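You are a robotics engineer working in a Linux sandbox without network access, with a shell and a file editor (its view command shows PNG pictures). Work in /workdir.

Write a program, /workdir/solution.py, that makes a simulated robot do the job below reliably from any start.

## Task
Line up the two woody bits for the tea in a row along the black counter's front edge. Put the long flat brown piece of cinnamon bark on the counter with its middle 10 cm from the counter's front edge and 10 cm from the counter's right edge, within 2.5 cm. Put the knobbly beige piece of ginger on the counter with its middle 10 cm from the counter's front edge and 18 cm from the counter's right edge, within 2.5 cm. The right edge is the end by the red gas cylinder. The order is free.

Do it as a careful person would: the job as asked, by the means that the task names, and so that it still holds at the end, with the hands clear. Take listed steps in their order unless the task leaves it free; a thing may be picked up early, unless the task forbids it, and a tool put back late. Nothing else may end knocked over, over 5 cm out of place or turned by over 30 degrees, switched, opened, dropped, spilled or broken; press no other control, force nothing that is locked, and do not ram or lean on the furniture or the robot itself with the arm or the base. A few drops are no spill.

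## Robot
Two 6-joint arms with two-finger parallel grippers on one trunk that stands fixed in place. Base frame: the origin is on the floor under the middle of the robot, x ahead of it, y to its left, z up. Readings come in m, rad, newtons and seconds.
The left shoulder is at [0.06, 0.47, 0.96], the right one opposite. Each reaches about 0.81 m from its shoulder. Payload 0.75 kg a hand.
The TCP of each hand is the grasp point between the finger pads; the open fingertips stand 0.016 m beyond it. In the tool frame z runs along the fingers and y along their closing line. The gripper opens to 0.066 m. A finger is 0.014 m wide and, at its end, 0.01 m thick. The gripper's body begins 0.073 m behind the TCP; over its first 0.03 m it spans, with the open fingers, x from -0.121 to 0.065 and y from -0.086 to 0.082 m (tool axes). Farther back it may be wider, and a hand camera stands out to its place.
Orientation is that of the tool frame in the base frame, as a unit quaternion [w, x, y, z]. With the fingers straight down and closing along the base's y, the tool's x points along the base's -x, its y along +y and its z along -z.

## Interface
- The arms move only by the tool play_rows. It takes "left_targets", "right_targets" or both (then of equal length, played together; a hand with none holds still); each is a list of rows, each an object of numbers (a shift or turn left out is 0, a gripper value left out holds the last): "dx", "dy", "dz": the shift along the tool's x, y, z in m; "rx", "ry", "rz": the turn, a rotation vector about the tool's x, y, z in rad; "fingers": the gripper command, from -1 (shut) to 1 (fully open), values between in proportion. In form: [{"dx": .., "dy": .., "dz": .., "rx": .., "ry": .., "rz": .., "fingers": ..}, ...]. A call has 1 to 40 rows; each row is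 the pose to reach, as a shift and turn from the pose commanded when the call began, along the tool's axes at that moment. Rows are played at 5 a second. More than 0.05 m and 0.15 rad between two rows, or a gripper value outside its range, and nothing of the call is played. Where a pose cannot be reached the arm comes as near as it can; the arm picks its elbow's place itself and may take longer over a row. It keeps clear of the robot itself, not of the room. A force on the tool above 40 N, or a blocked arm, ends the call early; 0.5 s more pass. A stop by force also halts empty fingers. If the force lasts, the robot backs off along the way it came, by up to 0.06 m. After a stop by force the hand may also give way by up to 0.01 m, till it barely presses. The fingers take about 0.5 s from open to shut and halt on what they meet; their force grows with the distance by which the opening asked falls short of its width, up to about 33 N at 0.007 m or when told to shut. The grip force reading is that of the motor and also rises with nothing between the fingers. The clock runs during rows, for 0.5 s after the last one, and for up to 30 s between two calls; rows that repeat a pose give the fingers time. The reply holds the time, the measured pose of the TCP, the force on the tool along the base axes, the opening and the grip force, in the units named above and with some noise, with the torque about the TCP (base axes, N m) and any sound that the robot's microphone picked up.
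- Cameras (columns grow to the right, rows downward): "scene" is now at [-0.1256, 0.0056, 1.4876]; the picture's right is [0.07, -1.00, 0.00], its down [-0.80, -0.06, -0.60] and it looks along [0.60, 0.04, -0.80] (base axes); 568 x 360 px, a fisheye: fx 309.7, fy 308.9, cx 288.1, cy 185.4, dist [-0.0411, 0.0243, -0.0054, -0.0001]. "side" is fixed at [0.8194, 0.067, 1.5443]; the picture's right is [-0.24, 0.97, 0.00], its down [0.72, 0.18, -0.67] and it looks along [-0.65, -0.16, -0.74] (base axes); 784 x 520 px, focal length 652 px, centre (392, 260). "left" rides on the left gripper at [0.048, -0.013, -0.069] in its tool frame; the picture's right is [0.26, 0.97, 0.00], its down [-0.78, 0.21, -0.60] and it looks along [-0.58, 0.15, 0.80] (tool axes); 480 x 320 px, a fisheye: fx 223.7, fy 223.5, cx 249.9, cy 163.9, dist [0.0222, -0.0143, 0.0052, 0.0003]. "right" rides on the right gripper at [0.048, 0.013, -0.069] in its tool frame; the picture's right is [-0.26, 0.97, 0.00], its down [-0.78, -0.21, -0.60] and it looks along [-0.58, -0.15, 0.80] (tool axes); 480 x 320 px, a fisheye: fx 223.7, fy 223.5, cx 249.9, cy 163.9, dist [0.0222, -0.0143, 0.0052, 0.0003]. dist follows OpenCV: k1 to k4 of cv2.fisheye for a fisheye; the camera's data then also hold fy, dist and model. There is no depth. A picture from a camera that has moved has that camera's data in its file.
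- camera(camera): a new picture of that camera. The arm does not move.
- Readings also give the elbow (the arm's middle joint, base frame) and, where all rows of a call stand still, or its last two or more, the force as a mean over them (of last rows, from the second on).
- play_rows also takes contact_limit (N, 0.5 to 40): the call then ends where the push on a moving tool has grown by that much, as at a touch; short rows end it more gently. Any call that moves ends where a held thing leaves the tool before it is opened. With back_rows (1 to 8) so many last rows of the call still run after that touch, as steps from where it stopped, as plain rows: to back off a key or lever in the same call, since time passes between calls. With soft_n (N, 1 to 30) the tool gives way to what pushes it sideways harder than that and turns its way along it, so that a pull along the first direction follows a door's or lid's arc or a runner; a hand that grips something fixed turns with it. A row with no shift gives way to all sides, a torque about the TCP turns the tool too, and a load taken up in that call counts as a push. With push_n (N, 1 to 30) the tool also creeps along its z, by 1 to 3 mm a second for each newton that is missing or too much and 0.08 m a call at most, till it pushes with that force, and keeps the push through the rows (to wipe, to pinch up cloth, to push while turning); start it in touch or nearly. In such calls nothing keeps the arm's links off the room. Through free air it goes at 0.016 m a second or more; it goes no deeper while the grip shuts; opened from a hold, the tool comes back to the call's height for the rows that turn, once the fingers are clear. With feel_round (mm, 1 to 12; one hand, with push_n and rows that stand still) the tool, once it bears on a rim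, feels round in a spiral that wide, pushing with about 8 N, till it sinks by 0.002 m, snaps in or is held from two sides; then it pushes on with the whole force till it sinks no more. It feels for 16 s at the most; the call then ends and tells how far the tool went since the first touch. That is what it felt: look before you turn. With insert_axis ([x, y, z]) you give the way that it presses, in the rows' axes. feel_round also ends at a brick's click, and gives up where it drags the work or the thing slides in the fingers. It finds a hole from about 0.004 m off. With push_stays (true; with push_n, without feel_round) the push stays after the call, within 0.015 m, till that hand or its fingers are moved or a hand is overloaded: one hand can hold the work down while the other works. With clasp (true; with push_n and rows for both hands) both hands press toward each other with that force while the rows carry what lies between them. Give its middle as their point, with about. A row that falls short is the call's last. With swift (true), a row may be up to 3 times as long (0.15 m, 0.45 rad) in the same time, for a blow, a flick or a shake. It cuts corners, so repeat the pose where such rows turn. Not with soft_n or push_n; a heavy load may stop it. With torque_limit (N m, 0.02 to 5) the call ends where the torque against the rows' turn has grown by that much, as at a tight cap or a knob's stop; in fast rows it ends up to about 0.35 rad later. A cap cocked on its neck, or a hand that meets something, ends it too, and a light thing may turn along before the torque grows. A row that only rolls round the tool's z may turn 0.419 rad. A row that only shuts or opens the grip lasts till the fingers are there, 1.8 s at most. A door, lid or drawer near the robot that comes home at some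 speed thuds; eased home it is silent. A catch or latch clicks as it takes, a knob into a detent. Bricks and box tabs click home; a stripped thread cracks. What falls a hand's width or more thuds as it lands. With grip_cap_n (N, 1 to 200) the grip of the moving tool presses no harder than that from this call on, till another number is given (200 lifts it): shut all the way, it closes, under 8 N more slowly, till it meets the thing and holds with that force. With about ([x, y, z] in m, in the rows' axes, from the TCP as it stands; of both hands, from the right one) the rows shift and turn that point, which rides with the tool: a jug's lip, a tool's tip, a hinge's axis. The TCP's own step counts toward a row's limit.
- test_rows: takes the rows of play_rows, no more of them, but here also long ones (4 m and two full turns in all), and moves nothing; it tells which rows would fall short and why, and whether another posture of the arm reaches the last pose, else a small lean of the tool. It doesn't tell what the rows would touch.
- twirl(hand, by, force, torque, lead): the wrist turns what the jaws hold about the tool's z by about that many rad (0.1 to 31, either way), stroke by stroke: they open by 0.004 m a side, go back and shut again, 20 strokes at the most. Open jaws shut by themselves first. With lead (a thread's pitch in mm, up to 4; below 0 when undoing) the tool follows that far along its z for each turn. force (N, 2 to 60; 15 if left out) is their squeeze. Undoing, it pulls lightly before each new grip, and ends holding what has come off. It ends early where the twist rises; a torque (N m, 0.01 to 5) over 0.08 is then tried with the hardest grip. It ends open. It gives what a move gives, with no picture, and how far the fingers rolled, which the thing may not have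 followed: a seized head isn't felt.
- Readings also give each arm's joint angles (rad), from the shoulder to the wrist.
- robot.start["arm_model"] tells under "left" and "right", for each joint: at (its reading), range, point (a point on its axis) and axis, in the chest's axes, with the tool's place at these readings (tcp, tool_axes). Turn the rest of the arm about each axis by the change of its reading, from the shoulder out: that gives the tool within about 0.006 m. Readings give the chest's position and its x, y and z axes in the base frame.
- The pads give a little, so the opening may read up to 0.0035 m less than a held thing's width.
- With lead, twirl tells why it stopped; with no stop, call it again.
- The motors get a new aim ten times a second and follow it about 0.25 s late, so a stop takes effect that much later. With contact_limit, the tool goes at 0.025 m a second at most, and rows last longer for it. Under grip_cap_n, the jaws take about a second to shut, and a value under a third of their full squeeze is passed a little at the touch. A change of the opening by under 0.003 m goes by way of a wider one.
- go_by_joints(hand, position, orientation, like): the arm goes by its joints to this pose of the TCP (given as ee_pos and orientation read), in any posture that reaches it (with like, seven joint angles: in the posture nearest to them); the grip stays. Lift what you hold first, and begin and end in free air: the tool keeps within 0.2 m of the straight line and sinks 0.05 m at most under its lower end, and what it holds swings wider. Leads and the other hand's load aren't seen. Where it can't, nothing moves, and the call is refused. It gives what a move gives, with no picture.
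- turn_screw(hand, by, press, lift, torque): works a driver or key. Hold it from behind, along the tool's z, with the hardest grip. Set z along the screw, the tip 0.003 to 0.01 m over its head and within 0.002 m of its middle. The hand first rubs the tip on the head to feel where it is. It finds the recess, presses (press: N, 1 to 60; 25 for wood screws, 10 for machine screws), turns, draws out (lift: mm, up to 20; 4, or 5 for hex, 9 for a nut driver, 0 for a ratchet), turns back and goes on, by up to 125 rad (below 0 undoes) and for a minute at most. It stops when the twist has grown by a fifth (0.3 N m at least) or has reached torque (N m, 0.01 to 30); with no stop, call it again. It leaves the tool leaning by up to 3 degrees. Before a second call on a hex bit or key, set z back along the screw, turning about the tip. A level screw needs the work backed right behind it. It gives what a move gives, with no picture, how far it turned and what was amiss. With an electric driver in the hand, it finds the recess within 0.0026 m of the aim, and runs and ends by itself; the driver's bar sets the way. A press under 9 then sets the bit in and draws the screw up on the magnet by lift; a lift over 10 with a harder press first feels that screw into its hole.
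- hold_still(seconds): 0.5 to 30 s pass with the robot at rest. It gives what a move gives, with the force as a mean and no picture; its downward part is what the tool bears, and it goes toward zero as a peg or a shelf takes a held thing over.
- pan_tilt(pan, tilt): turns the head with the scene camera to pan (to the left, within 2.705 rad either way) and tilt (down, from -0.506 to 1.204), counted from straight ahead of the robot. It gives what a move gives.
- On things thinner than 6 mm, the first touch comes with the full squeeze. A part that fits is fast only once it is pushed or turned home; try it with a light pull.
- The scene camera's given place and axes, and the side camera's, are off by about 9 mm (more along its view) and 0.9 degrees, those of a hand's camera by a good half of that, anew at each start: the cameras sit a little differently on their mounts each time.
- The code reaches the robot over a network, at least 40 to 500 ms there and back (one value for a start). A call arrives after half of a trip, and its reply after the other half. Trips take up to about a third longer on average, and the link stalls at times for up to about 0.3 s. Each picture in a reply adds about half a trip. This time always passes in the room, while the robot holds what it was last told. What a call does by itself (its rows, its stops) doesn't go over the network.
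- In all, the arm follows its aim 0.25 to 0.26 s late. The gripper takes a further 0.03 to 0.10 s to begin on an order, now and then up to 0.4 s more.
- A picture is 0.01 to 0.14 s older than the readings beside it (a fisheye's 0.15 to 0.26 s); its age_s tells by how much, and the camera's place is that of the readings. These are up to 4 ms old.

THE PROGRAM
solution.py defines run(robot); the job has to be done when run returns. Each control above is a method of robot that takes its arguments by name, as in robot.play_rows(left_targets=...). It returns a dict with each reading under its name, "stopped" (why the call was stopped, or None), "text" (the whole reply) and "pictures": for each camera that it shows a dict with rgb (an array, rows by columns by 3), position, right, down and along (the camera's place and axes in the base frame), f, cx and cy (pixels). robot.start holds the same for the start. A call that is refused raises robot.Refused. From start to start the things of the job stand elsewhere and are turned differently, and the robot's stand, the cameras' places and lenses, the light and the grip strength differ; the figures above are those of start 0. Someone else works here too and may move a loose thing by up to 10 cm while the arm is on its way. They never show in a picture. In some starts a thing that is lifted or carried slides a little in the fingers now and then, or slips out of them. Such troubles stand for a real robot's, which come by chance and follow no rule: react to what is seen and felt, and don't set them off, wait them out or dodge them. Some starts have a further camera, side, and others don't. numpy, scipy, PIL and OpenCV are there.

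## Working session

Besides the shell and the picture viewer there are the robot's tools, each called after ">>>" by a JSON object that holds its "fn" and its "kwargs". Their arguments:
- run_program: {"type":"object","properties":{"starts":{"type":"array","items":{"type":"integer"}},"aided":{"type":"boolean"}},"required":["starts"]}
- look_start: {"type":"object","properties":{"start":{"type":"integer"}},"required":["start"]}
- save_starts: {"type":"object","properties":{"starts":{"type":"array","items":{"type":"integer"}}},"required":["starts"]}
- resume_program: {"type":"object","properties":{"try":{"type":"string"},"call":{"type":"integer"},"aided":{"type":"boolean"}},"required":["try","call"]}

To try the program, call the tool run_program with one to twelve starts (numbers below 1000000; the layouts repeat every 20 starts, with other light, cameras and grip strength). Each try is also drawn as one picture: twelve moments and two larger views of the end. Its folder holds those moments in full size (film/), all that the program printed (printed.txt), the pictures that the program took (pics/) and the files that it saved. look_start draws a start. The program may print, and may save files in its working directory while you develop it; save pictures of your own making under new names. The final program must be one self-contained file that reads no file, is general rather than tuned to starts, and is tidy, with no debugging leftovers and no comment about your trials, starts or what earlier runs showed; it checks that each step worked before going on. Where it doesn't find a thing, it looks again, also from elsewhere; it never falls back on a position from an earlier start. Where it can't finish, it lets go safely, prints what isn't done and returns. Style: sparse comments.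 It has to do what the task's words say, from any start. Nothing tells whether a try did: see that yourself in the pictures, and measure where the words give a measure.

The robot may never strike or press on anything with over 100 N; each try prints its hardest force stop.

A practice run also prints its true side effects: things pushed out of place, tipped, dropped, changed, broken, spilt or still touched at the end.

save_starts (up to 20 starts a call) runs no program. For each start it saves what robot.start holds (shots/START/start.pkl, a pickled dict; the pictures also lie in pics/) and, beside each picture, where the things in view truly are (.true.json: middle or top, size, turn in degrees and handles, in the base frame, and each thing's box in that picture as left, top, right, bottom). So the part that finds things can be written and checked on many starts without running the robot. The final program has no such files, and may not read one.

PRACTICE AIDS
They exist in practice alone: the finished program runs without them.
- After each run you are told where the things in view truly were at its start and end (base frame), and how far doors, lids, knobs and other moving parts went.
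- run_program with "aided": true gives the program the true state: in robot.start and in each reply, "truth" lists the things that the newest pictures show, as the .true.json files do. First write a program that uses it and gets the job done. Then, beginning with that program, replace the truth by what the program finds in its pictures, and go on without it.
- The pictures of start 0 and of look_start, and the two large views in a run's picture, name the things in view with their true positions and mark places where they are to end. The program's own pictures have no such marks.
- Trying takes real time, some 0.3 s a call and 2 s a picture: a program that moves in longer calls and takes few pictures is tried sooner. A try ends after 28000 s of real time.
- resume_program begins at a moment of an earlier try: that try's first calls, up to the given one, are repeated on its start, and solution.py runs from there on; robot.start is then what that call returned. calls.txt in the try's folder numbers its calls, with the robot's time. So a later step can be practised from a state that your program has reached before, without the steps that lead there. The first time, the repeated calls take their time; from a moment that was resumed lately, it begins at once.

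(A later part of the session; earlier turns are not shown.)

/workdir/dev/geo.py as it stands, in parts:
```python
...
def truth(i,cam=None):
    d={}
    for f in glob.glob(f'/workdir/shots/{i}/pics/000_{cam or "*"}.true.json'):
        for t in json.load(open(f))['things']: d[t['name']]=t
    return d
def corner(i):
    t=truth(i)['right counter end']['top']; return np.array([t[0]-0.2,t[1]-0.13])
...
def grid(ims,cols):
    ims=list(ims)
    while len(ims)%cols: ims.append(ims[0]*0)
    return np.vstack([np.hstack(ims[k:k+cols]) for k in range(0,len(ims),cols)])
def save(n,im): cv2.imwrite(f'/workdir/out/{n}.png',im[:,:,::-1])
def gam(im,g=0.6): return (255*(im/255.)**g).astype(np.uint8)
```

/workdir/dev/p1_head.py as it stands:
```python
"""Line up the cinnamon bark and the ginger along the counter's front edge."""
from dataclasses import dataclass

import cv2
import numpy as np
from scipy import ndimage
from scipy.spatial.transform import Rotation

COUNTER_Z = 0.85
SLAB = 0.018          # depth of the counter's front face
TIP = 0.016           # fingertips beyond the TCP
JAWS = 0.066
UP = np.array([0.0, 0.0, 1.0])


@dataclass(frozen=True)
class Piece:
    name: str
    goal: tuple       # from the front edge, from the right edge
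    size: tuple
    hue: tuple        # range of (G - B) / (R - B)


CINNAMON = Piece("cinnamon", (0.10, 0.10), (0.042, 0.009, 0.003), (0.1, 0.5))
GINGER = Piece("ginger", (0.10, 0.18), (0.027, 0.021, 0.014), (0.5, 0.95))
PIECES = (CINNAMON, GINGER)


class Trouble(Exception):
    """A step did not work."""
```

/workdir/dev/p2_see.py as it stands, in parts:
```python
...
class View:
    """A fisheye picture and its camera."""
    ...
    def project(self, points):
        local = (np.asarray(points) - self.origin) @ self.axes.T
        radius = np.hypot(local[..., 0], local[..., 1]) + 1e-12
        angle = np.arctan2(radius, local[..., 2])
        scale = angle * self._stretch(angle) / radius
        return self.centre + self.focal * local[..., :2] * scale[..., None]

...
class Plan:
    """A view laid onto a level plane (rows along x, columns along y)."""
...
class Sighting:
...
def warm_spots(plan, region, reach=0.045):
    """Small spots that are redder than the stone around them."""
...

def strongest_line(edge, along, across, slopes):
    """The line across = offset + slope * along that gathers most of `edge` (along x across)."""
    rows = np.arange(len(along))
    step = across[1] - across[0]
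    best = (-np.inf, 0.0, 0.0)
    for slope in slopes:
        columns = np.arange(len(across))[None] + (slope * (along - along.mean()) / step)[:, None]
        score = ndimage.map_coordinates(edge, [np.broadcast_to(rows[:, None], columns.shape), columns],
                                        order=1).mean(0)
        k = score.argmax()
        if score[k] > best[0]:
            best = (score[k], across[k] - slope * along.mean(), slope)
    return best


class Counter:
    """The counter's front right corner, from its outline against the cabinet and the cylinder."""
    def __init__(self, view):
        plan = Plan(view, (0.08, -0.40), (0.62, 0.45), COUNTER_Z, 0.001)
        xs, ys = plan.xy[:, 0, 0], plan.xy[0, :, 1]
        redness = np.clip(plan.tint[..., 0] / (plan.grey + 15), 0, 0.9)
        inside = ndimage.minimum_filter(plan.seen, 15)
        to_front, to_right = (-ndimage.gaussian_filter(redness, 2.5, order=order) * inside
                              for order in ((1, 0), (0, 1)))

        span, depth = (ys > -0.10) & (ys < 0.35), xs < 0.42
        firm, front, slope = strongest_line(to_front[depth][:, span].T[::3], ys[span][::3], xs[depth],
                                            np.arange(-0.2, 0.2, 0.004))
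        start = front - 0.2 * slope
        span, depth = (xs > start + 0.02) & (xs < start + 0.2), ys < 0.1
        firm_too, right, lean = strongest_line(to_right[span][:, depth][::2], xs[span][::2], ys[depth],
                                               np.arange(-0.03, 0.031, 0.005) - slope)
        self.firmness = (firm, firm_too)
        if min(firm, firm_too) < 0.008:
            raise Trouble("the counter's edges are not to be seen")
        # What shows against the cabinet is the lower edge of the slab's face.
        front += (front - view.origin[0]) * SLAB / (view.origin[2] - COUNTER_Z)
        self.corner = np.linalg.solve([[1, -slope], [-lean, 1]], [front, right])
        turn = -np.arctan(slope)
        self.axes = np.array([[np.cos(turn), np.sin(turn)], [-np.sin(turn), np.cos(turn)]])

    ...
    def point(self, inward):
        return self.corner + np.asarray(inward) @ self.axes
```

View /workdir/out/a7.png

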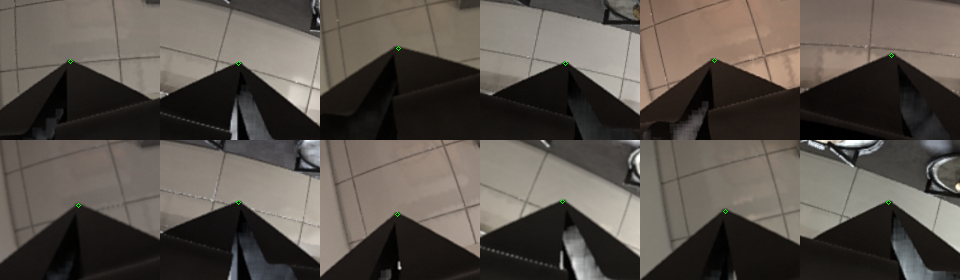

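```bash
cd /workdir/dev; cat > a8.py <<'E'
from geo import *
exec(open('p1_head.py').read()+open('p2_see.py').read())
def pose(r,side):
    R=Rotation.from_quat(r[side+'_orientation'],scalar_first=True); return np.array(r[side+'_ee_pos'])+R.apply([0,0,TIP]),R
ims=[]
for i,tilt,dp in [(24,(-9,0.9,5.5),(5,5)),(7,(5.9,-1.7,-5.5),(-3,6))]:
    L=pickle.load(open(f'/workdir/runs/009_start{i}/log.pkl','rb')); c=corner(i); G=np.array(truth(i)['ginger piece']['centre'])
    t=np.linspace(0,0.6,60)
    pts=np.vstack([np.c_[c[0]+0*t,c[1]+t,0.85+0*t],np.c_[c[0]+t,c[1]+0*t,0.85+0*t],G[None]])
    ls=[e for e in L if e[0] in('look','after')]
    for tag,side,p,R,r in [ls[0],ls[2],ls[3]]:
        v=View(r['pictures'][side]); tip,R=pose(r,side); im=gam(v.rgb,0.6).copy()
        for u in v.project(pts): cv2.circle(im,(int(u[0]),int(u[1])),1,(255,0,0))
        D=R*Rotation.from_rotvec(tilt,degrees=True)*R.inv(); v.origin=tip+D.apply(v.origin-tip)+np.array([*dp,0])/1e3; v.axes=D.apply(v.axes)
        for u in v.project(pts): cv2.circle(im,(int(u[0]),int(u[1])),1,(0,255,0))
        ims.append(im)
save('a8',grid(ims,3))
E
python3 a8.py; tail -12 ../runs/009_start24/detail.txt | cut -c1-130
```

```text
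move       t=30.8 pos [0.2713 0.0794 0.8695] e [1.3 2.4 1.4] er [0.7 0.5 0.1] F [-1.1  3.4  0.1] w 0.025 g 0.0 [] 
move       t=32.4 pos [0.2678 0.0837 0.9031] e [ -2.2   6.7 -12.9] er [2.5 1.4 0. ] F [-1.3  2.5 -9.8] w 0.025 g 0.0 [] 
goto       t=33.5 pos [0.2506 0.1247 0.8926] e [ -0.2   1.5 -13.2] er [1.7 1.5 0.1] F [  8.  -15.3  -0.8] w 0.025 g 0.0 [] 
move       t=34.9 pos [0.2501 0.1244 0.8822] e [-0.7  1.2 -1.6] er [ 0.3  0.4 -0.1] F [ 0.9 -2.5  6.3] w 0.066 g 0.1 [] 
touch      t=37.1 pos [0.2503 0.124  0.8737] e [-0.5  0.8  9.9] er [ 0.3  0.4 -0.1] F [0.8 2.  1.8] w 0.0657 g 0.0 [] stopped in r
move       t=38.3 pos [0.2503 0.124  0.8738] e [-0.5  0.8  1.1] er [ 0.3  0.4 -0.1] F [0.  0.7 0.3] w 0.0659 g 0.0 [] 
move       t=39.5 pos [0.2487 0.1279 0.8946] e [ -2.1   4.7 -11.2] er [1.6 0.9 0. ] F [-1.7  2.4 -9.9] w 0.066 g 0.0 [] 
goto       t=40.6 pos [0.2522 0.1281 0.9009] e [-2.8  3.4 -4.9] er [ 1.  -0.  -0.3] F [-9.4 12.3 -2.4] w 0.066 g 0.0 [] 
move       t=41.9 pos [0.2541 0.1255 0.8828] e [-0.9  0.8 -1. ] er [ 0.3  0.  -0.3] F [ 2.5 -3.7  6.6] w 0.066 g 0.0 [] 
touch      t=44.4 pos [0.2546 0.1252 0.8714] e [-0.4  0.5  7.6] er [ 0.3  0.  -0.3] F [-0.8  0.5 -1.2] w 0.0659 g 0.1 [] stopped i
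move       t=45.5 pos [0.2542 0.1256 0.8715] e [-0.8  0.9  1.1] er [ 0.5  0.1 -0.4] F [-0.4  0.1 -0.8] w 0.066 g 0.1 [] 
move       t=46.7 pos [0.2504 0.13   0.8944] e [ -4.6   5.3 -11.4] er [2.1 1.5 0.1] F [  0.5   1.6 -10. ] w 0.066 g 0.1 [] 
```

View /workdir/out/a8.png

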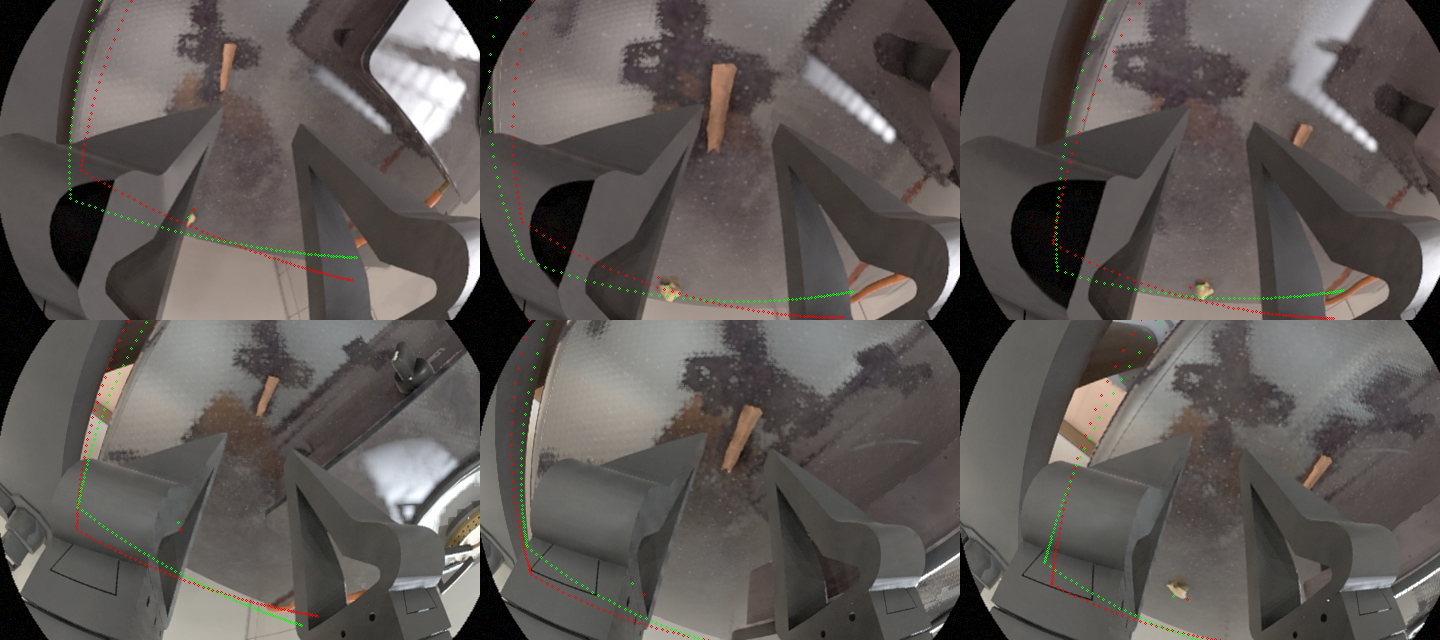

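```bash
cd /workdir/dev; cat > a9.py <<'E'
from geo import *
exec(open('p1_head.py').read()+open('p2_see.py').read())
ims=[]
for d in sorted(glob.glob('/workdir/runs/00[89]*')):
    L=pickle.load(open(d+'/log.pkl','rb')); i=int(d.split('start')[1]); c=corner(i)
    r=[e for e in L if e[0]=='scene'][0][4]; v=View(r['pictures']['scene'])
    if i==30: full=gam(v.rgb)
    plan=Plan(v,c+(0.1,0.2),c+(0.55,0.9),0.955,0.0025)
    t=plan.tint; yel=np.minimum(t[...,0]*1.0,t[...,1]*1.6)/(plan.grey+20)
    a=gam(np.dstack([plan.grey+t[...,0]*2/3-t[...,1]/3,plan.grey+t[...,1]*2/3-t[...,0]/3,plan.grey-t.sum(-1)/3]).clip(0,255))
    w=np.dstack([np.clip(yel*350,0,255).astype(np.uint8)]*3)
    a=np.hstack([a[::-1,::-1][:180,:280],w[::-1,::-1][:180,:280]]).copy(); ims.append(a)
g=grid(ims,3); f=np.zeros((360,g.shape[1],3),np.uint8); f[:,:568]=full
save('a9',np.vstack([g,f]))
E
python3 a9.py
```

```text
(no output)
```

View /workdir/out/a9.png

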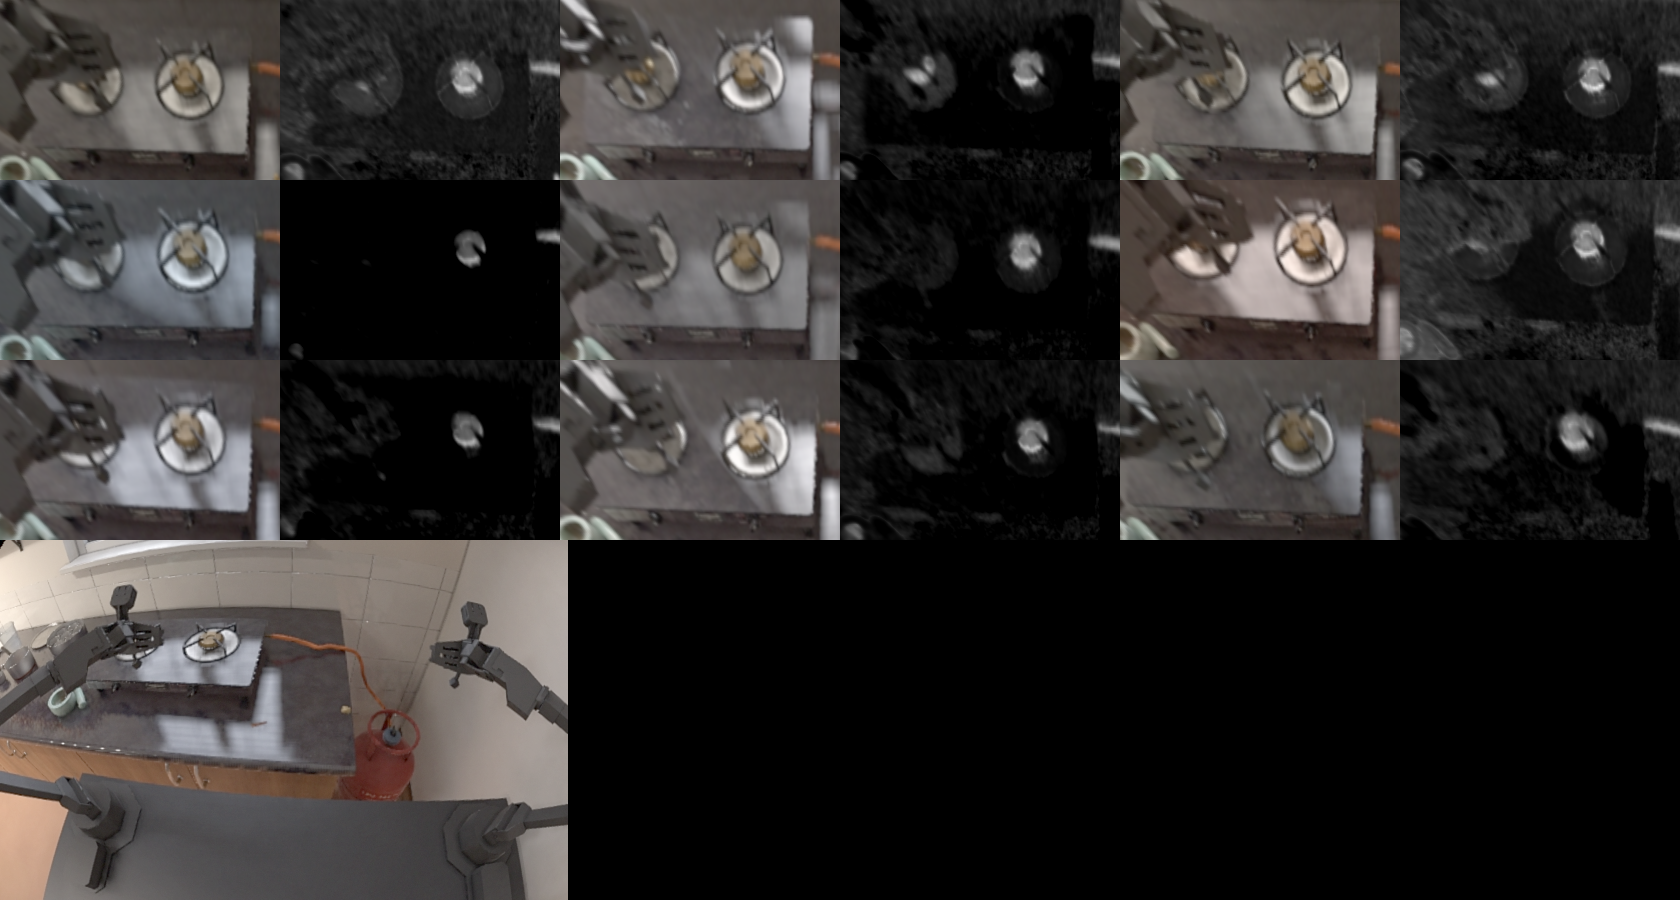

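```bash
cd /workdir/dev; cat > p1_head.py <<'E'
"""Line up the cinnamon bark and the ginger along the counter's front edge."""
from dataclasses import dataclass
from itertools import product

import cv2
import numpy as np
from scipy import ndimage
from scipy.optimize import least_squares
from scipy.spatial.transform import Rotation

COUNTER_Z = 0.85
SLAB = 0.018          # depth of the counter's front face
BURNER_Z = 0.955
TIP = 0.016           # fingertips beyond the TCP
JAWS = 0.066
WRIST = 0.216         # wrist centre behind the fingertips
REACH = 0.592         # shoulder to wrist centre, short of a straight elbow
GRIP_N = 8
CARRY = 0.03
MARGIN = 0.012        # least room between the hand and other things
AIM, TOLERANCE = 0.013, 0.025
UP = np.array([0.0, 0.0, 1.0])
FINGERS_DOWN = Rotation.from_euler("y", np.pi)


@dataclass(frozen=True)
class Piece:
    name: str
    goal: tuple       # from the front edge, from the right edge
    size: tuple
    hue: tuple        # range of (G - B) / (R - B)
    lengths: tuple    # ranges of its outline in a picture
    widths: tuple
    seen_at: float    # height of that outline

    @property
    def flat(self):
        return self.size[2] < 0.006


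CINNAMON = Piece("cinnamon", (0.10, 0.10), (0.042, 0.009, 0.003), (0.15, 0.52), (0.030, 0.056), (0.003, 0.018), 0.003)
GINGER = Piece("ginger", (0.10, 0.18), (0.027, 0.021, 0.014), (0.48, 0.9), (0.016, 0.042), (0.011, 0.032), 0.009)
PIECES = (CINNAMON, GINGER)


class Trouble(Exception):
    """A step did not work."""


def above(xy, height):
    return np.array([xy[0], xy[1], COUNTER_Z + height])


def direction(angle):
    return np.array([np.cos(angle), np.sin(angle)])


def wrap(angle, period=2 * np.pi):
    return (angle + period / 2) % period - period / 2
E
python3 - <<'E'
s=open('p2_see.py').read()
s=s.replace('''def strongest_line(''','''def best_match(piece, spots):
    def fits(spot):
        ranges = ((spot.hue, piece.hue), (spot.length, piece.lengths), (spot.width, piece.widths))
        return (spot.strength > 7 and all(low <= value <= high for value, (low, high) in ranges)
                and (spot.length > 2.1 * spot.width) == piece.flat)
    return max(filter(fits, spots), key=lambda spot: spot.strength, default=None)


def finger_apex(view, guess, outward):
    """The pixel where the shut fingers end, against a lighter wall; None if unclear."""
    grey = cv2.GaussianBlur(view.rgb.mean(-1), (0, 0), 0.8)
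    offset = np.dstack(np.meshgrid(np.arange(grey.shape[1]), np.arange(grey.shape[0]))) - guess
    near = np.linalg.norm(offset, axis=-1) < 55
    wall, finger = np.median(grey[near & (offset @ outward > 10)]), np.percentile(grey[near], 5)
    dark = ndimage.binary_opening(near & (grey < (wall + finger) / 2), np.ones((2, 2)))
    if wall < 1.6 * finger or not dark.any():
        return None
    labels = ndimage.label(dark)[0]
    points = offset[labels == np.bincount(labels[dark]).argmax()]
    ahead = points @ outward
    apex = points[ahead > ahead.max() - 1.5].mean(0)
    return guess + apex if np.linalg.norm(apex) < 35 else None


def strongest_line(''')
s=s.replace("        self.firmness = (firm, firm_too)\n","")
s+='''

class Stove:
    """Boxes round the gas stove, which is found by its right brass burner."""

    PARTS = np.array([[-0.181, -0.170, 0.180, 0.440, 0.945],    # body: x, y from; x, y to; top
                      [-0.192, -0.005, -0.170, 0.040, 0.925],   # knobs
                      [-0.185, 0.265, -0.160, 0.310, 0.925],
                      [-0.095, -0.095, 0.110, 0.370, 0.975]])   # pan supports

    def __init__(self, view, counter):
        plan = Plan(view, counter.point((0.2, 0.15)), counter.point((0.55, 0.75)), BURNER_Z, 0.002)
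        brass = np.minimum(plan.tint[..., 0], 1.6 * plan.tint[..., 1]) / (plan.grey + 20)
        score = ndimage.gaussian_filter(brass, 7) - ndimage.median_filter(brass[::4, ::4], 17).repeat(4, 0).repeat(4, 1)[
            :len(brass), :brass.shape[1]]
        in_tray = ndimage.uniform_filter(plan.grey, 61) > 0.9 * np.median(plan.grey)
        core = ndimage.binary_opening((score > 0.5 * (score * in_tray).max()) & (score > 0.1), iterations=10)
        labels, count = ndimage.label(core)
        if not count:
            raise Trouble("the stove is not to be seen")
        burner = min((plan.xy[labels == k].mean(0) for k in range(1, count + 1)), key=lambda xy: xy[1])
        self.burner = counter.inward(burner)
        self.boxes = self.PARTS + np.append(np.tile(self.burner, 2), 0)

    def hides(self, inward):
        return np.all(inward > self.boxes[0, :2] + 0.012, -1)
'''
open('p2_see.py','w').write(s)
E
cat > p3_plan.py <<'E'


# ---------------------------------------------------------------- planning

def hand_rotation(heading, lean):
    """Fingers down, leaning out towards `heading`, and closing across it."""
    return Rotation.from_euler("ZY", [heading, -lean]) * FINGERS_DOWN


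def hand_outline(opening):
    """Points on the fingers, rail, camera and bracket, in tool axes from the fingertips."""
    points = []
    for back in np.linspace(0, 0.085, 10):
        half, outer = min(0.007 + 0.4 * back, 0.034), opening / 2 + min(0.01 + 0.33 * back, 0.03)
        points += product((-half, 0, half), (-outer, -opening / 2, opening / 2, outer), [-back])
    points += product(np.linspace(-0.04, 0.04, 5), np.linspace(-0.082, 0.082, 12), (-0.089, -0.11))
    points += product((0.048, 0.065), (-0.022, 0, 0.022), (-0.075, -0.095))
    points += product((-0.07, -0.095, -0.121), (-0.025, 0, 0.025), [-0.112])
    return np.array(points)


@dataclass
class Grasp:
    arm: "Arm"
    heading: float
    lean: float
    span: float       # the piece's size between the fingers
    opening: float


class Layout:
    """What stands on the counter, in the head camera's coordinates."""

    def __init__(self, counter, stove):
        self.counter, self.stove = counter, stove
        self.found = {}

    def goal(self, piece):
        return self.counter.point(piece.goal)

    def miss(self, piece):
        return np.linalg.norm(self.found[piece].xy - self.goal(piece))

    def others(self, piece):
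        return {other: seen for other, seen in self.found.items() if other is not piece}

    def room(self, piece, xy, rot, outline):
        """Distance from the hand, with its tips on the counter at `xy`, to the stove and the other piece."""
        boxes = list(self.stove.boxes)
        for other, seen in self.others(piece).items():
            middle = self.counter.inward(seen.xy)
            half = np.maximum(np.abs(self.counter.axes @ direction(seen.yaw)) * other.size[0], other.size[1]) / 2
            boxes.append([*(middle - half), *(middle + half), COUNTER_Z + other.size[2]])
        boxes = np.array(boxes)[:, None]
        points = above(xy, 0) + rot.apply(outline)
        flat = self.counter.inward(points[:, :2])
        gaps = np.dstack([np.maximum(boxes[..., :2] - flat, flat - boxes[..., 2:4]), points[:, 2] - boxes[..., 4]])
        return (np.linalg.norm(np.maximum(gaps, 0), axis=-1) + np.minimum(gaps.max(-1), 0)).min()

    def grasps(self, piece, arms, target):
        """Ways to take the piece, the best first."""
        seen = self.found[piece]
        ranked = []
        for arm, turn, lean in product(arms, range(0, 360, 10), (0, 5, 10, 15, 20, 25)):
            askew = abs(wrap(turn, 90))
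            endwise = abs(wrap(turn, 180)) > 45
            if piece.flat and askew > 10:
                continue
            span = piece.size[0 if endwise else 1]
            grasp = Grasp(arm, wrap(seen.yaw + np.radians(turn)), np.radians(lean), span, min(span + 0.024, 0.062))
            rot = hand_rotation(grasp.heading, grasp.lean)
            if not (arm.reaches(above(seen.xy, 0.08), rot)
                    and arm.reaches(above(seen.xy - 0.025 * direction(grasp.heading), 0.13), rot)):
                continue
            room = self.room(piece, seen.xy, rot, hand_outline(grasp.opening))
            if room < 0:
                continue
            if piece.flat:
                cost = 0.15 * lean + 0.15 * askew + 1.5 * endwise
            else:
                cost = 0.03 * lean + 0.02 * askew + 0.4 * endwise
            cost += 800 * max(MARGIN - room, 0) + 30 * max(2.5 * MARGIN - room, 0)
            cost += 0.3 * abs(arm.twist(above(seen.xy, 0), rot))
            cost += 4 * max(np.linalg.norm(target - arm.shoulder[:2]) - 0.55, 0)
            ranked.append((cost, grasp))
        return [grasp for _, grasp in sorted(ranked, key=lambda entry: entry[0])]

    def release(self, piece, grasp, target):
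        """The hand's rotation at `target`, tipping the piece as little as may be; None if out of reach."""
        outline = hand_outline(grasp.opening)
        ranked = []
        for turn, tip in product(range(-90, 91, 10), range(0, 25, 3)):
            rot = hand_rotation(grasp.heading + np.radians(turn), grasp.lean + np.radians(tip))
            if grasp.arm.reaches(above(target, CARRY + 0.02), rot):
                room = self.room(piece, target, rot, outline)
                if room > 0:
                    ranked.append((0.2 * tip + 0.01 * abs(turn) + 300 * max(2 * MARGIN - room, 0), rot))
        return min(ranked, key=lambda entry: entry[0])[1] if ranked else None
E
cat > p4_arm.py <<'E'


# ---------------------------------------------------------------- moving

class Arm:
    """One arm, steered by the point between its fingertips."""

    def __init__(self, robot, side):
        self.robot, self.side = robot, side
        self.shoulder = np.add(robot.start["chest position"], robot.start["arm_model"][side]["point"][1])
        self.camera_shift = np.zeros(3)
        self.tilt = Rotation.identity()    # from the hand's rotation as read to the true one
        self.parked = False
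        self._read(robot.start)

    def _read(self, reply):
        self.rot = Rotation.from_quat(np.roll(reply[self.side + "_orientation"], -1))
        self.tip = np.array(reply[self.side + "_ee_pos"]) + self.rot.apply([0, 0, TIP])
        self.width = reply[self.side + "_width"]
        self.stopped = reply["stopped"]

    def twist(self, tip, rot):
        out = tip - rot.apply([0, 0, WRIST]) - self.shoulder
        ahead = rot.apply([-1, 0, 0])
        return wrap(np.arctan2(ahead[1], ahead[0]) - np.arctan2(out[1], out[0]))

    def reaches(self, tip, rot):
        stretch = np.linalg.norm(tip - rot.apply([0, 0, WRIST]) - self.shoulder)
        return 0.22 < stretch < REACH and abs(self.twist(tip, rot)) < 2.0

    def play(self, rows, **options):
        self._read(self.robot.play_rows(**{self.side + "_targets": rows}, **options))

    def _rows(self, tip, rot, step):
        shift = self.rot.inv().apply(tip - self.tip)
        turn = np.zeros(3) if rot is None else (self.rot.inv() * self.tilt.inv() * rot).as_rotvec()
        count = int(min(max(np.linalg.norm(shift) / step, np.linalg.norm(turn) / 0.12) + 1, 39))
        rows = []
        for share in np.arange(1, count + 1) / count:
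            swing = np.array([0, 0, TIP]) - Rotation.from_rotvec(turn * share).apply([0, 0, TIP])
            values = np.concatenate([shift * share + swing, turn * share])
            rows.append(dict(zip(("dx", "dy", "dz", "rx", "ry", "rz"), map(float, values))))
        return rows + rows[-1:]

    def move(self, tip, rot=None, step=0.03, within=0.02):
        """Go straight to a pose, and again if friction left the hand short of it."""
        self.parked = False
        for _ in range(3):
            self.play(self._rows(tip, rot, step))
            if self.stopped:
                raise Trouble(f"the {self.side} arm {self.stopped}")
            if np.linalg.norm(tip - self.tip) < within:
                return
        if np.linalg.norm(tip - self.tip) > 0.02:
            raise Trouble(f"the {self.side} arm does not get to its place")

    def rise(self, height, rot=None):
        if self.tip[2] < COUNTER_Z + height:
            self.move(above(self.tip, height), rot, step=0.015, within=0.006)

    def touch_down(self, xy):
        """Lower the fingertips until they rest on the counter."""
        for _ in range(4):
            self.play(self._rows(above(xy, -0.016), None, 0.002), contact_limit=5)
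            if self.stopped and self.tip[2] < COUNTER_Z + 0.016:
                return
        raise Trouble(f"the {self.side} hand does not find the counter")

    def press(self, force):
        self.play([{"dx": 0.0}] * 6, push_n=force)

    def fingers(self, opening, **options):
        self.play([{"fingers": float(np.clip(2 * opening / JAWS - 1, -1, 1))}] * 3, **options)

    def look(self):
        view = View(self.robot.camera(camera=self.side)["pictures"][self.side])
        view.origin = self.tip + self.tilt.apply(view.origin + self.rot.apply(self.camera_shift) - self.tip)
        view.axes = self.tilt.apply(view.axes)
        return view

    def sight(self, piece, near, radius, floor=COUNTER_Z):
        """The piece as the hand's camera sees it, and the camera's place."""
        view = self.look()
        span = radius + 0.045
        plan = Plan(view, near - span, near + span, floor + piece.seen_at, 0.0007)
        spots = [spot for spot in warm_spots(plan, plan.seen) if np.linalg.norm(spot.xy - near) < radius]
        return best_match(piece, spots), view.origin

    def park(self):
        """Out of the head camera's view, with the fingers towards the back wall."""
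        if self.parked:
            return
        if self.tip[2] < COUNTER_Z + 0.13:
            inward = self.shoulder[:2] - self.tip[:2]
            self.rise(0.05)
            self.move(above(self.tip[:2] + 0.05 * inward, 0.14))
        self.move(np.array([0.41, 0.72 * self.shoulder[1], 1.11]), hand_rotation(0, np.radians(55)), step=0.04)
        self.parked = True

    def calibrate(self):
        """Place the hand's camera by where it sees the shut fingertips."""
        self.fingers(0)
        view = self.look()
        edge = self.tip + self.rot.apply([0.007, 0, 0])
        guess = view.project(edge)
        outward = view.project(edge + self.rot.apply([0, 0, 0.005])) - guess
        apex = finger_apex(view, guess, outward / np.linalg.norm(outward))
        if apex is not None:
            line = edge - view.origin
            self.camera_shift = self.rot.inv().apply(line - view.ray(apex) * np.linalg.norm(line))
E
cat > p5_job.py <<'E'


# ---------------------------------------------------------------- the job

def fit_tilt(looks, z):
    """The turn of the hand that makes sightings from two heights agree, and the place they agree on."""
    def places(angles):
        turn = Rotation.from_rotvec([*angles, 0])
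        found = []
        for tip, origin, xy in looks:
            start, ray = tip + turn.apply(origin - tip), turn.apply(np.append(xy, z) - origin)
            found.append((start + ray * (z - start[2]) / ray[2])[:2])
        return found

    angles = least_squares(lambda a: 1000 * np.subtract(*places(a)), [0.0, 0.0]).x
    return Rotation.from_rotvec([*angles, 0]), places(angles)[1]


class Job:
    HEAD_POSES = ((0.05, 0.92), (-0.25, 1.05), (0.35, 0.85))

    def __init__(self, robot):
        self.robot = robot
        self.arms = (Arm(robot, "right"), Arm(robot, "left"))
        self.layout = None
        self.learned = {}    # (piece, side): where it came to lie, less where the hand's readings put it

    def survey(self):
        for arm in self.arms:
            arm.park()
        best = None
        for pan, tilt in self.HEAD_POSES:
            self.robot.pan_tilt(pan=pan, tilt=tilt)
            self.robot.hold_still(seconds=0.5)
            view = View(self.robot.camera(camera="scene")["pictures"]["scene"])
            try:
                counter = Counter(view)
                layout = Layout(counter, Stove(view, counter))
            except Trouble as trouble:
                print(trouble)
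                continue
            for piece in PIECES:
                plan = Plan(view, counter.corner - 0.05, counter.corner + (0.45, 0.7), COUNTER_Z + piece.seen_at, 0.0015)
                inward = counter.inward(plan.xy)
                region = (inward.min(-1) > 0.005) & (inward[..., 0] < 0.39) & ~layout.stove.hides(inward)
                seen = best_match(piece, warm_spots(plan, region))
                if seen:
                    layout.found[piece] = seen
            if best is None or len(layout.found) > len(best.found):
                best = layout
            if len(best.found) == len(PIECES):
                break
        if best is None:
            raise Trouble("the counter was not found")
        self.layout = best

    def sight(self, arm, piece, near, radius, floor=COUNTER_Z):
        seen, origin = arm.sight(piece, near, radius, floor)
        if seen is None:
            raise Trouble(f"the {piece.name} is not where it was")
        return seen, origin

    def line_up(self, piece, grasp):
        """Bring the level hand just over the piece; gives its place in the arm's readings."""
        arm, heading = grasp.arm, grasp.heading
        expected = self.layout.found[piece]
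        xy, z = expected.xy, COUNTER_Z + piece.seen_at
        back, heights, radius = 0.025, (0.13, 0.085), 0.065
        arm.fingers(max(grasp.opening, 0.045))
        arm.move(above(xy - back * direction(heading), 0.15), hand_rotation(heading, grasp.lean))
        for attempt in range(4):
            over = xy - back * direction(heading)
            looks = []
            for height in heights:
                arm.move(above(over, height), hand_rotation(heading, grasp.lean), step=0.02)
                seen, origin = self.sight(arm, piece, xy, radius)
                looks.append((arm.tip, origin, seen.xy))
                xy, radius, over = seen.xy, 0.02, arm.tip[:2]
            turn, xy = fit_tilt(looks, z)
            note('tilt', np.degrees(turn.as_rotvec()), xy, seen, arm.tip)
            if (turn * arm.tilt).magnitude() > 0.3 or np.linalg.norm(xy - expected.xy) > 0.05:
                raise Trouble(f"the {piece.name} has moved")
            arm.tilt = turn * arm.tilt
            if piece.flat:
                change = wrap(seen.yaw - expected.yaw, np.pi)
                if abs(change) > 0.35:
                    raise Trouble(f"the {piece.name} has turned")
                heading = grasp.heading + change
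            if attempt and turn.magnitude() < 0.045:
                break
            back, heights = 0.0, (0.075, 0.035)
        else:
            raise Trouble(f"the {arm.side} hand does not come level")
        arm.fingers(grasp.opening)
        arm.move(above(xy, piece.size[2] + 0.017), hand_rotation(heading, grasp.lean), step=0.01)
        return self.sight(arm, piece, xy, 0.015)[0].xy, heading

    def pick(self, piece, grasp):
        """Take the piece; gives its place in the arm's readings and its offset along the tool's x."""
        arm = grasp.arm
        xy, heading = self.line_up(piece, grasp)
        ahead = direction(heading)
        lead = 0.01 * grasp.lean if piece.flat else 0.0    # a leaning pad meets the counter with its rear corner
        for _ in range(3):
            arm.touch_down(xy + lead * ahead)
            seen = self.sight(arm, piece, xy, 0.02, floor=arm.tip[2] - 0.007 * grasp.lean)[0]
            xy = seen.xy
            off = xy + lead * ahead - arm.tip[:2]
            along, across = off @ ahead, off @ direction(heading + np.pi / 2)
            note('down', arm.tip, along, across, seen)
            slack = 0.007 if piece.flat and grasp.span < 0.02 else 0.004
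            if abs(along) < slack and abs(across) < 0.005:
                break
            arm.rise(piece.size[2] + 0.017)
        else:
            raise Trouble(f"the fingers do not come down round the {piece.name}")
        if piece.flat:
            arm.press(3)
            note('press', arm.tip)
        arm.fingers(0, grip_cap_n=GRIP_N)
        note('shut', arm.tip, arm.width)
        self.check_hold(piece, arm)
        return xy, along - lead

    @staticmethod
    def check_hold(piece, arm):
        if arm.width < 0.4 * piece.size[1]:
            raise Trouble(f"the {piece.name} is not in the fingers")

    def put(self, piece, target):
        layout = self.layout
        for grasp in layout.grasps(piece, self.arms, target)[:40]:
            rot = layout.release(piece, grasp, target)
            if rot is not None:
                break
        else:
            raise Trouble(f"there is no way to take the {piece.name}")
        arm, source = grasp.arm, layout.found[piece].xy
        note('grasp', piece.name, arm.side, np.degrees([grasp.heading, grasp.lean]), grasp.span, layout.room(piece, source, hand_rotation(grasp.heading, grasp.lean), hand_outline(grasp.opening)), np.degrees((rot * FINGERS_DOWN.inv()).as_euler('ZYX')))
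        xy, along = self.pick(piece, grasp)
        offset = xy - source
        ahead = rot.apply([-1, 0, 0])[:2]
        spot = target + offset - along * ahead / np.linalg.norm(ahead)
        arm.rise(CARRY)
        self.check_hold(piece, arm)
        lane = layout.counter.point((layout.counter.inward(target)[0], layout.counter.inward(source)[1]))
        if layout.counter.inward(source)[1] > layout.stove.boxes[0, 1]:
            arm.move(above(lane + offset, CARRY), step=0.015)
        arm.move(above(spot, CARRY), rot, step=0.015, within=0.008)
        self.check_hold(piece, arm)
        arm.move(above(spot, 0.018), rot, step=0.008)
        arm.touch_down(spot)
        self.check_hold(piece, arm)
        note('placed', arm.tip, spot, arm.width)
        self.let_go(arm)

    def let_go(self, arm):
        arm.fingers(arm.width + 0.006)
        arm.fingers(arm.width + 0.012)
        arm.rise(0.05)

    def run(self):
        for arm in self.arms:
            arm.park()
            arm.calibrate()
        for _ in range(10):
            self.survey()
            layout = self.layout
            note('survey', layout.counter.corner, layout.stove.burner, {p.name: (layout.counter.inward(s.xy), np.degrees(s.yaw)) for p, s in layout.found.items()})
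            todo = [piece for piece in layout.found if layout.miss(piece) > AIM]
            if not todo:
                return
            piece = todo[0]
            try:
                self.put(piece, layout.goal(piece))
            except Trouble as trouble:
                print(trouble)
                for arm in self.arms:
                    if not arm.parked:
                        self.let_go(arm)
E
cat > p9_dev.py <<'E'


np.set_printoptions(precision=4, suppress=True, linewidth=200)
NOTES = open('notes.txt', 'w')
def note(*a):
    a = [f"[{x.xy} yaw {np.degrees(x.yaw):.0f} {x.length*1e3:.0f}x{x.width*1e3:.0f} h{x.hue:.2f} s{x.strength:.0f}]" if isinstance(x, Sighting) else (round(float(x), 4) if isinstance(x, float) else x) for x in a]
    print(*a, file=NOTES, flush=True)
class Spy:
    def __init__(self, robot): self.r = robot; self.start = robot.start; self.Refused = robot.Refused; self.f = open('trace.txt', 'w'); self.n = 0
    def __getattr__(self, name):
        def call(**kw):
            r = getattr(self.r, name)(**kw); self.n += 1
            side = 'left' if 'left_targets' in kw else 'right' if 'right_targets' in kw else None
            if side:
                print(self.n, side, len(kw[side + '_targets']), {k: round(v, 4) for k, v in kw[side + '_targets'][-1].items()}, {k: v for k, v in kw.items() if 'targets' not in k}, '->', r[side + '_ee_pos'], r[side + '_wrist_force'], r[side + '_width'], r[side + '_gripper_force'], r['stopped'], [l for l in r['text'].split('\n') if 'sound' in l or 'heard' in l], file=self.f, flush=True)
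            else:
                print(self.n, name, kw, [(t['name'][:4], t['centre'], t['yaw'], t['tilt']) for t in r.get('truth', []) if 'piece' in t['name']], file=self.f, flush=True)
            return r
        return call
def run(robot):
    Job(Spy(robot)).run()
E
cat > build.sh <<'E'
cd /workdir/dev; cat p1_head.py p2_see.py p3_plan.py p4_arm.py p5_job.py p9_dev.py > ../solution.py
E
sh build.sh; cat > a10.py <<'E'
from geo import *
import time
exec(''.join(open(f).read() for f in ['p1_head.py','p2_see.py','p3_plan.py','p4_arm.py']))
np.set_printoptions(precision=1,suppress=True,linewidth=200)
for d in sorted(glob.glob('/workdir/runs/00[89]*')):
    L=pickle.load(open(d+'/log.pkl','rb')); i=int(d.split('start')[1]); c=corner(i); T=truth(i)
    r=[e for e in L if e[0]=='scene'][0][4]; v=View(r['pictures']['scene'])
    C=Counter(v); S=Stove(v,C); o=[]
    for piece,n in zip(PIECES,['cinnamon bark piece','ginger piece']):
        plan=Plan(v,C.corner-0.05,C.corner+(0.45,0.7),0.85+piece.seen_at,0.0015); w=C.inward(plan.xy)
        k=best_match(piece,warm_spots(plan,(w.min(-1)>0.005)&(w[...,0]<0.39)&~S.hides(w)))
        o.append((C.inward(k.xy)-(T[n]['centre'][:2]-c))*1e3)
    print(i,(S.burner-(0.365,0.429))*1e3,*o)
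class R: pass
for i in range(20):
    r=R(); r.start=start(i); arms=[Arm(r,'right'),Arm(r,'left')]; T=truth(i)
    C.corner=corner(i); C.axes=np.eye(2); S.boxes=S.PARTS+[0.365,0.429,0.365,0.429,0]; lay=Layout(C,S)
    for piece,n in zip(PIECES,['cinnamon bark piece','ginger piece']): lay.found[piece]=Sighting(np.array(T[n]['centre'][:2]),np.radians(T[n]['yaw']),0,0,0,0)
    o=[]
    for piece in PIECES:
        t0=time.time()
        for k,g in enumerate(lay.grasps(piece,arms,lay.goal(piece))):
            rot=lay.release(piece,g,lay.goal(piece))
            if rot is not None: break
        o.append(f"{piece.name[:3]} #{k} {g.arm.side[0]} h{np.degrees(g.heading):.0f} l{np.degrees(g.lean):.0f} span{g.span*1e3:.0f} room{1e3*lay.room(piece,lay.found[piece].xy,hand_rotation(g.heading,g.lean),hand_outline(g.opening)):.0f} -> {None if rot is None else np.degrees((rot*FINGERS_DOWN.inv()).as_euler('ZYX'))[:2]}")
        lay.found[piece]=Sighting(lay.goal(piece),g.heading,0,0,0,0)
    print(i,*o,round(time.time()-t0,1),sep=' | ')
E
python3 a10.py
```

```text
2 [-19.   -9.3] [-3.9 -8.4] [-6.6 -3.5]
3 [0.8 8. ] [1.2 4.7] [1.6 3.4]
8 [-11.7   0.3] [-2.7  3.5] [-4.5  3. ]
1 [-1.1  7.1] [1.9 4. ] [1.7 3.8]
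13 [-13.8   5.9] [-3.3 -2.2] [-0.8  2.8]
24 [ 7.  12.3] [1.9 4.1] [4.2 2.3]
30 [-11.    7.7] [-2.2  5.2] [1.8 6.4]
31 [-9.4  1.2] [-2.5  2.8] [-0.1  3.9]
7 [-0.2 23.6] [-0.6 10.9] [2.8 6.6]
0 | cin #0 r h20 l10 span42 room12 -> [ 20. -10.] | gin #0 r h3 l0 span21 room66 -> [3. 0.] | 0.2
1 | cin #0 l h20 l25 span42 room18 -> [ 20. -25.] | gin #0 r h49 l15 span27 room33 -> [ 49. -15.] | 0.2
2 | cin #0 l h-70 l0 span9 room39 -> [-70.  -3.] | gin #0 r h55 l15 span21 room30 -> [ 55. -15.] | 0.2
3 | cin #0 r h110 l0 span9 room37 -> [110.   0.] | gin #0 r h-2 l0 span21 room17 -> [-2.  0.] | 0.2
4 | cin #0 l h20 l0 span42 room17 -> [10. -3.] | gin #0 r h111 l0 span21 room50 -> [111.   0.] | 0.2
5 | cin #0 l h-70 l0 span9 room12 -> [-70.  -3.] | gin #0 r h75 l10 span21 room32 -> [ 75. -10.] | 0.2
6 | cin #0 l h-70 l0 span9 room22 -> [-70.  -3.] | gin #0 r h75 l15 span21 room38 -> [ 75. -15.] | 0.2
7 | cin #0 l h20 l20 span42 room13 -> [  0. -20.] | gin #0 r h79 l10 span27 room31 -> [ 79. -10.] | 0.2
8 | cin #0 r h110 l0 span9 room47 -> [110.   0.] | gin #0 r h90 l0 span21 room35 -> [90.  0.] | 0.2
9 | cin #0 l h-160 l0 span42 room24 -> [-140.   -3.] | gin #0 r h109 l0 span21 room69 -> [109.   0.] | 0.2
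10 | cin #0 l h20 l0 span42 room17 -> [-20.  -9.] | gin #0 r h92 l0 span21 room70 -> [92. -3.] | 0.2
11 | cin #0 l h20 l0 span42 room17 -> [-10.  -3.] | gin #0 r h7 l0 span21 room16 -> [7. 0.] | 0.2
12 | cin #0 r h20 l0 span42 room17 -> [20.  0.] | gin #0 r h-4 l0 span21 room82 -> [-4.  0.] | 0.2
13 | cin #0 l h20 l20 span42 room17 -> [-20. -26.] | gin #0 r h61 l5 span27 room28 -> [61. -5.] | 0.2
14 | cin #0 r h110 l0 span9 room31 -> [110.   0.] | gin #0 r h-23 l0 span21 room55 -> [-23.   0.] | 0.2
15 | cin #0 l h20 l0 span42 room17 -> [10. -3.] | gin #0 l h-65 l15 span21 room35 -> [-65. -15.] | 0.2
16 | cin #0 l h20 l0 span42 room17 -> [10. -3.] | gin #0 r h-2 l0 span21 room44 -> [-2.  0.] | 0.2
17 | cin #0 l h-70 l10 span9 room14 -> [-70. -10.] | gin #0 r h92 l25 span21 room29 -> [ 92. -25.] | 0.2
18 | cin #0 l h20 l0 span42 room17 -> [10. -3.] | gin #0 r h25 l0 span21 room47 -> [15.  0.] | 0.2
19 | cin #0 r h110 l0 span9 room30 -> [110.   0.] | gin #0 r h50 l0 span27 room46 -> [70.  0.] | 0.2
```

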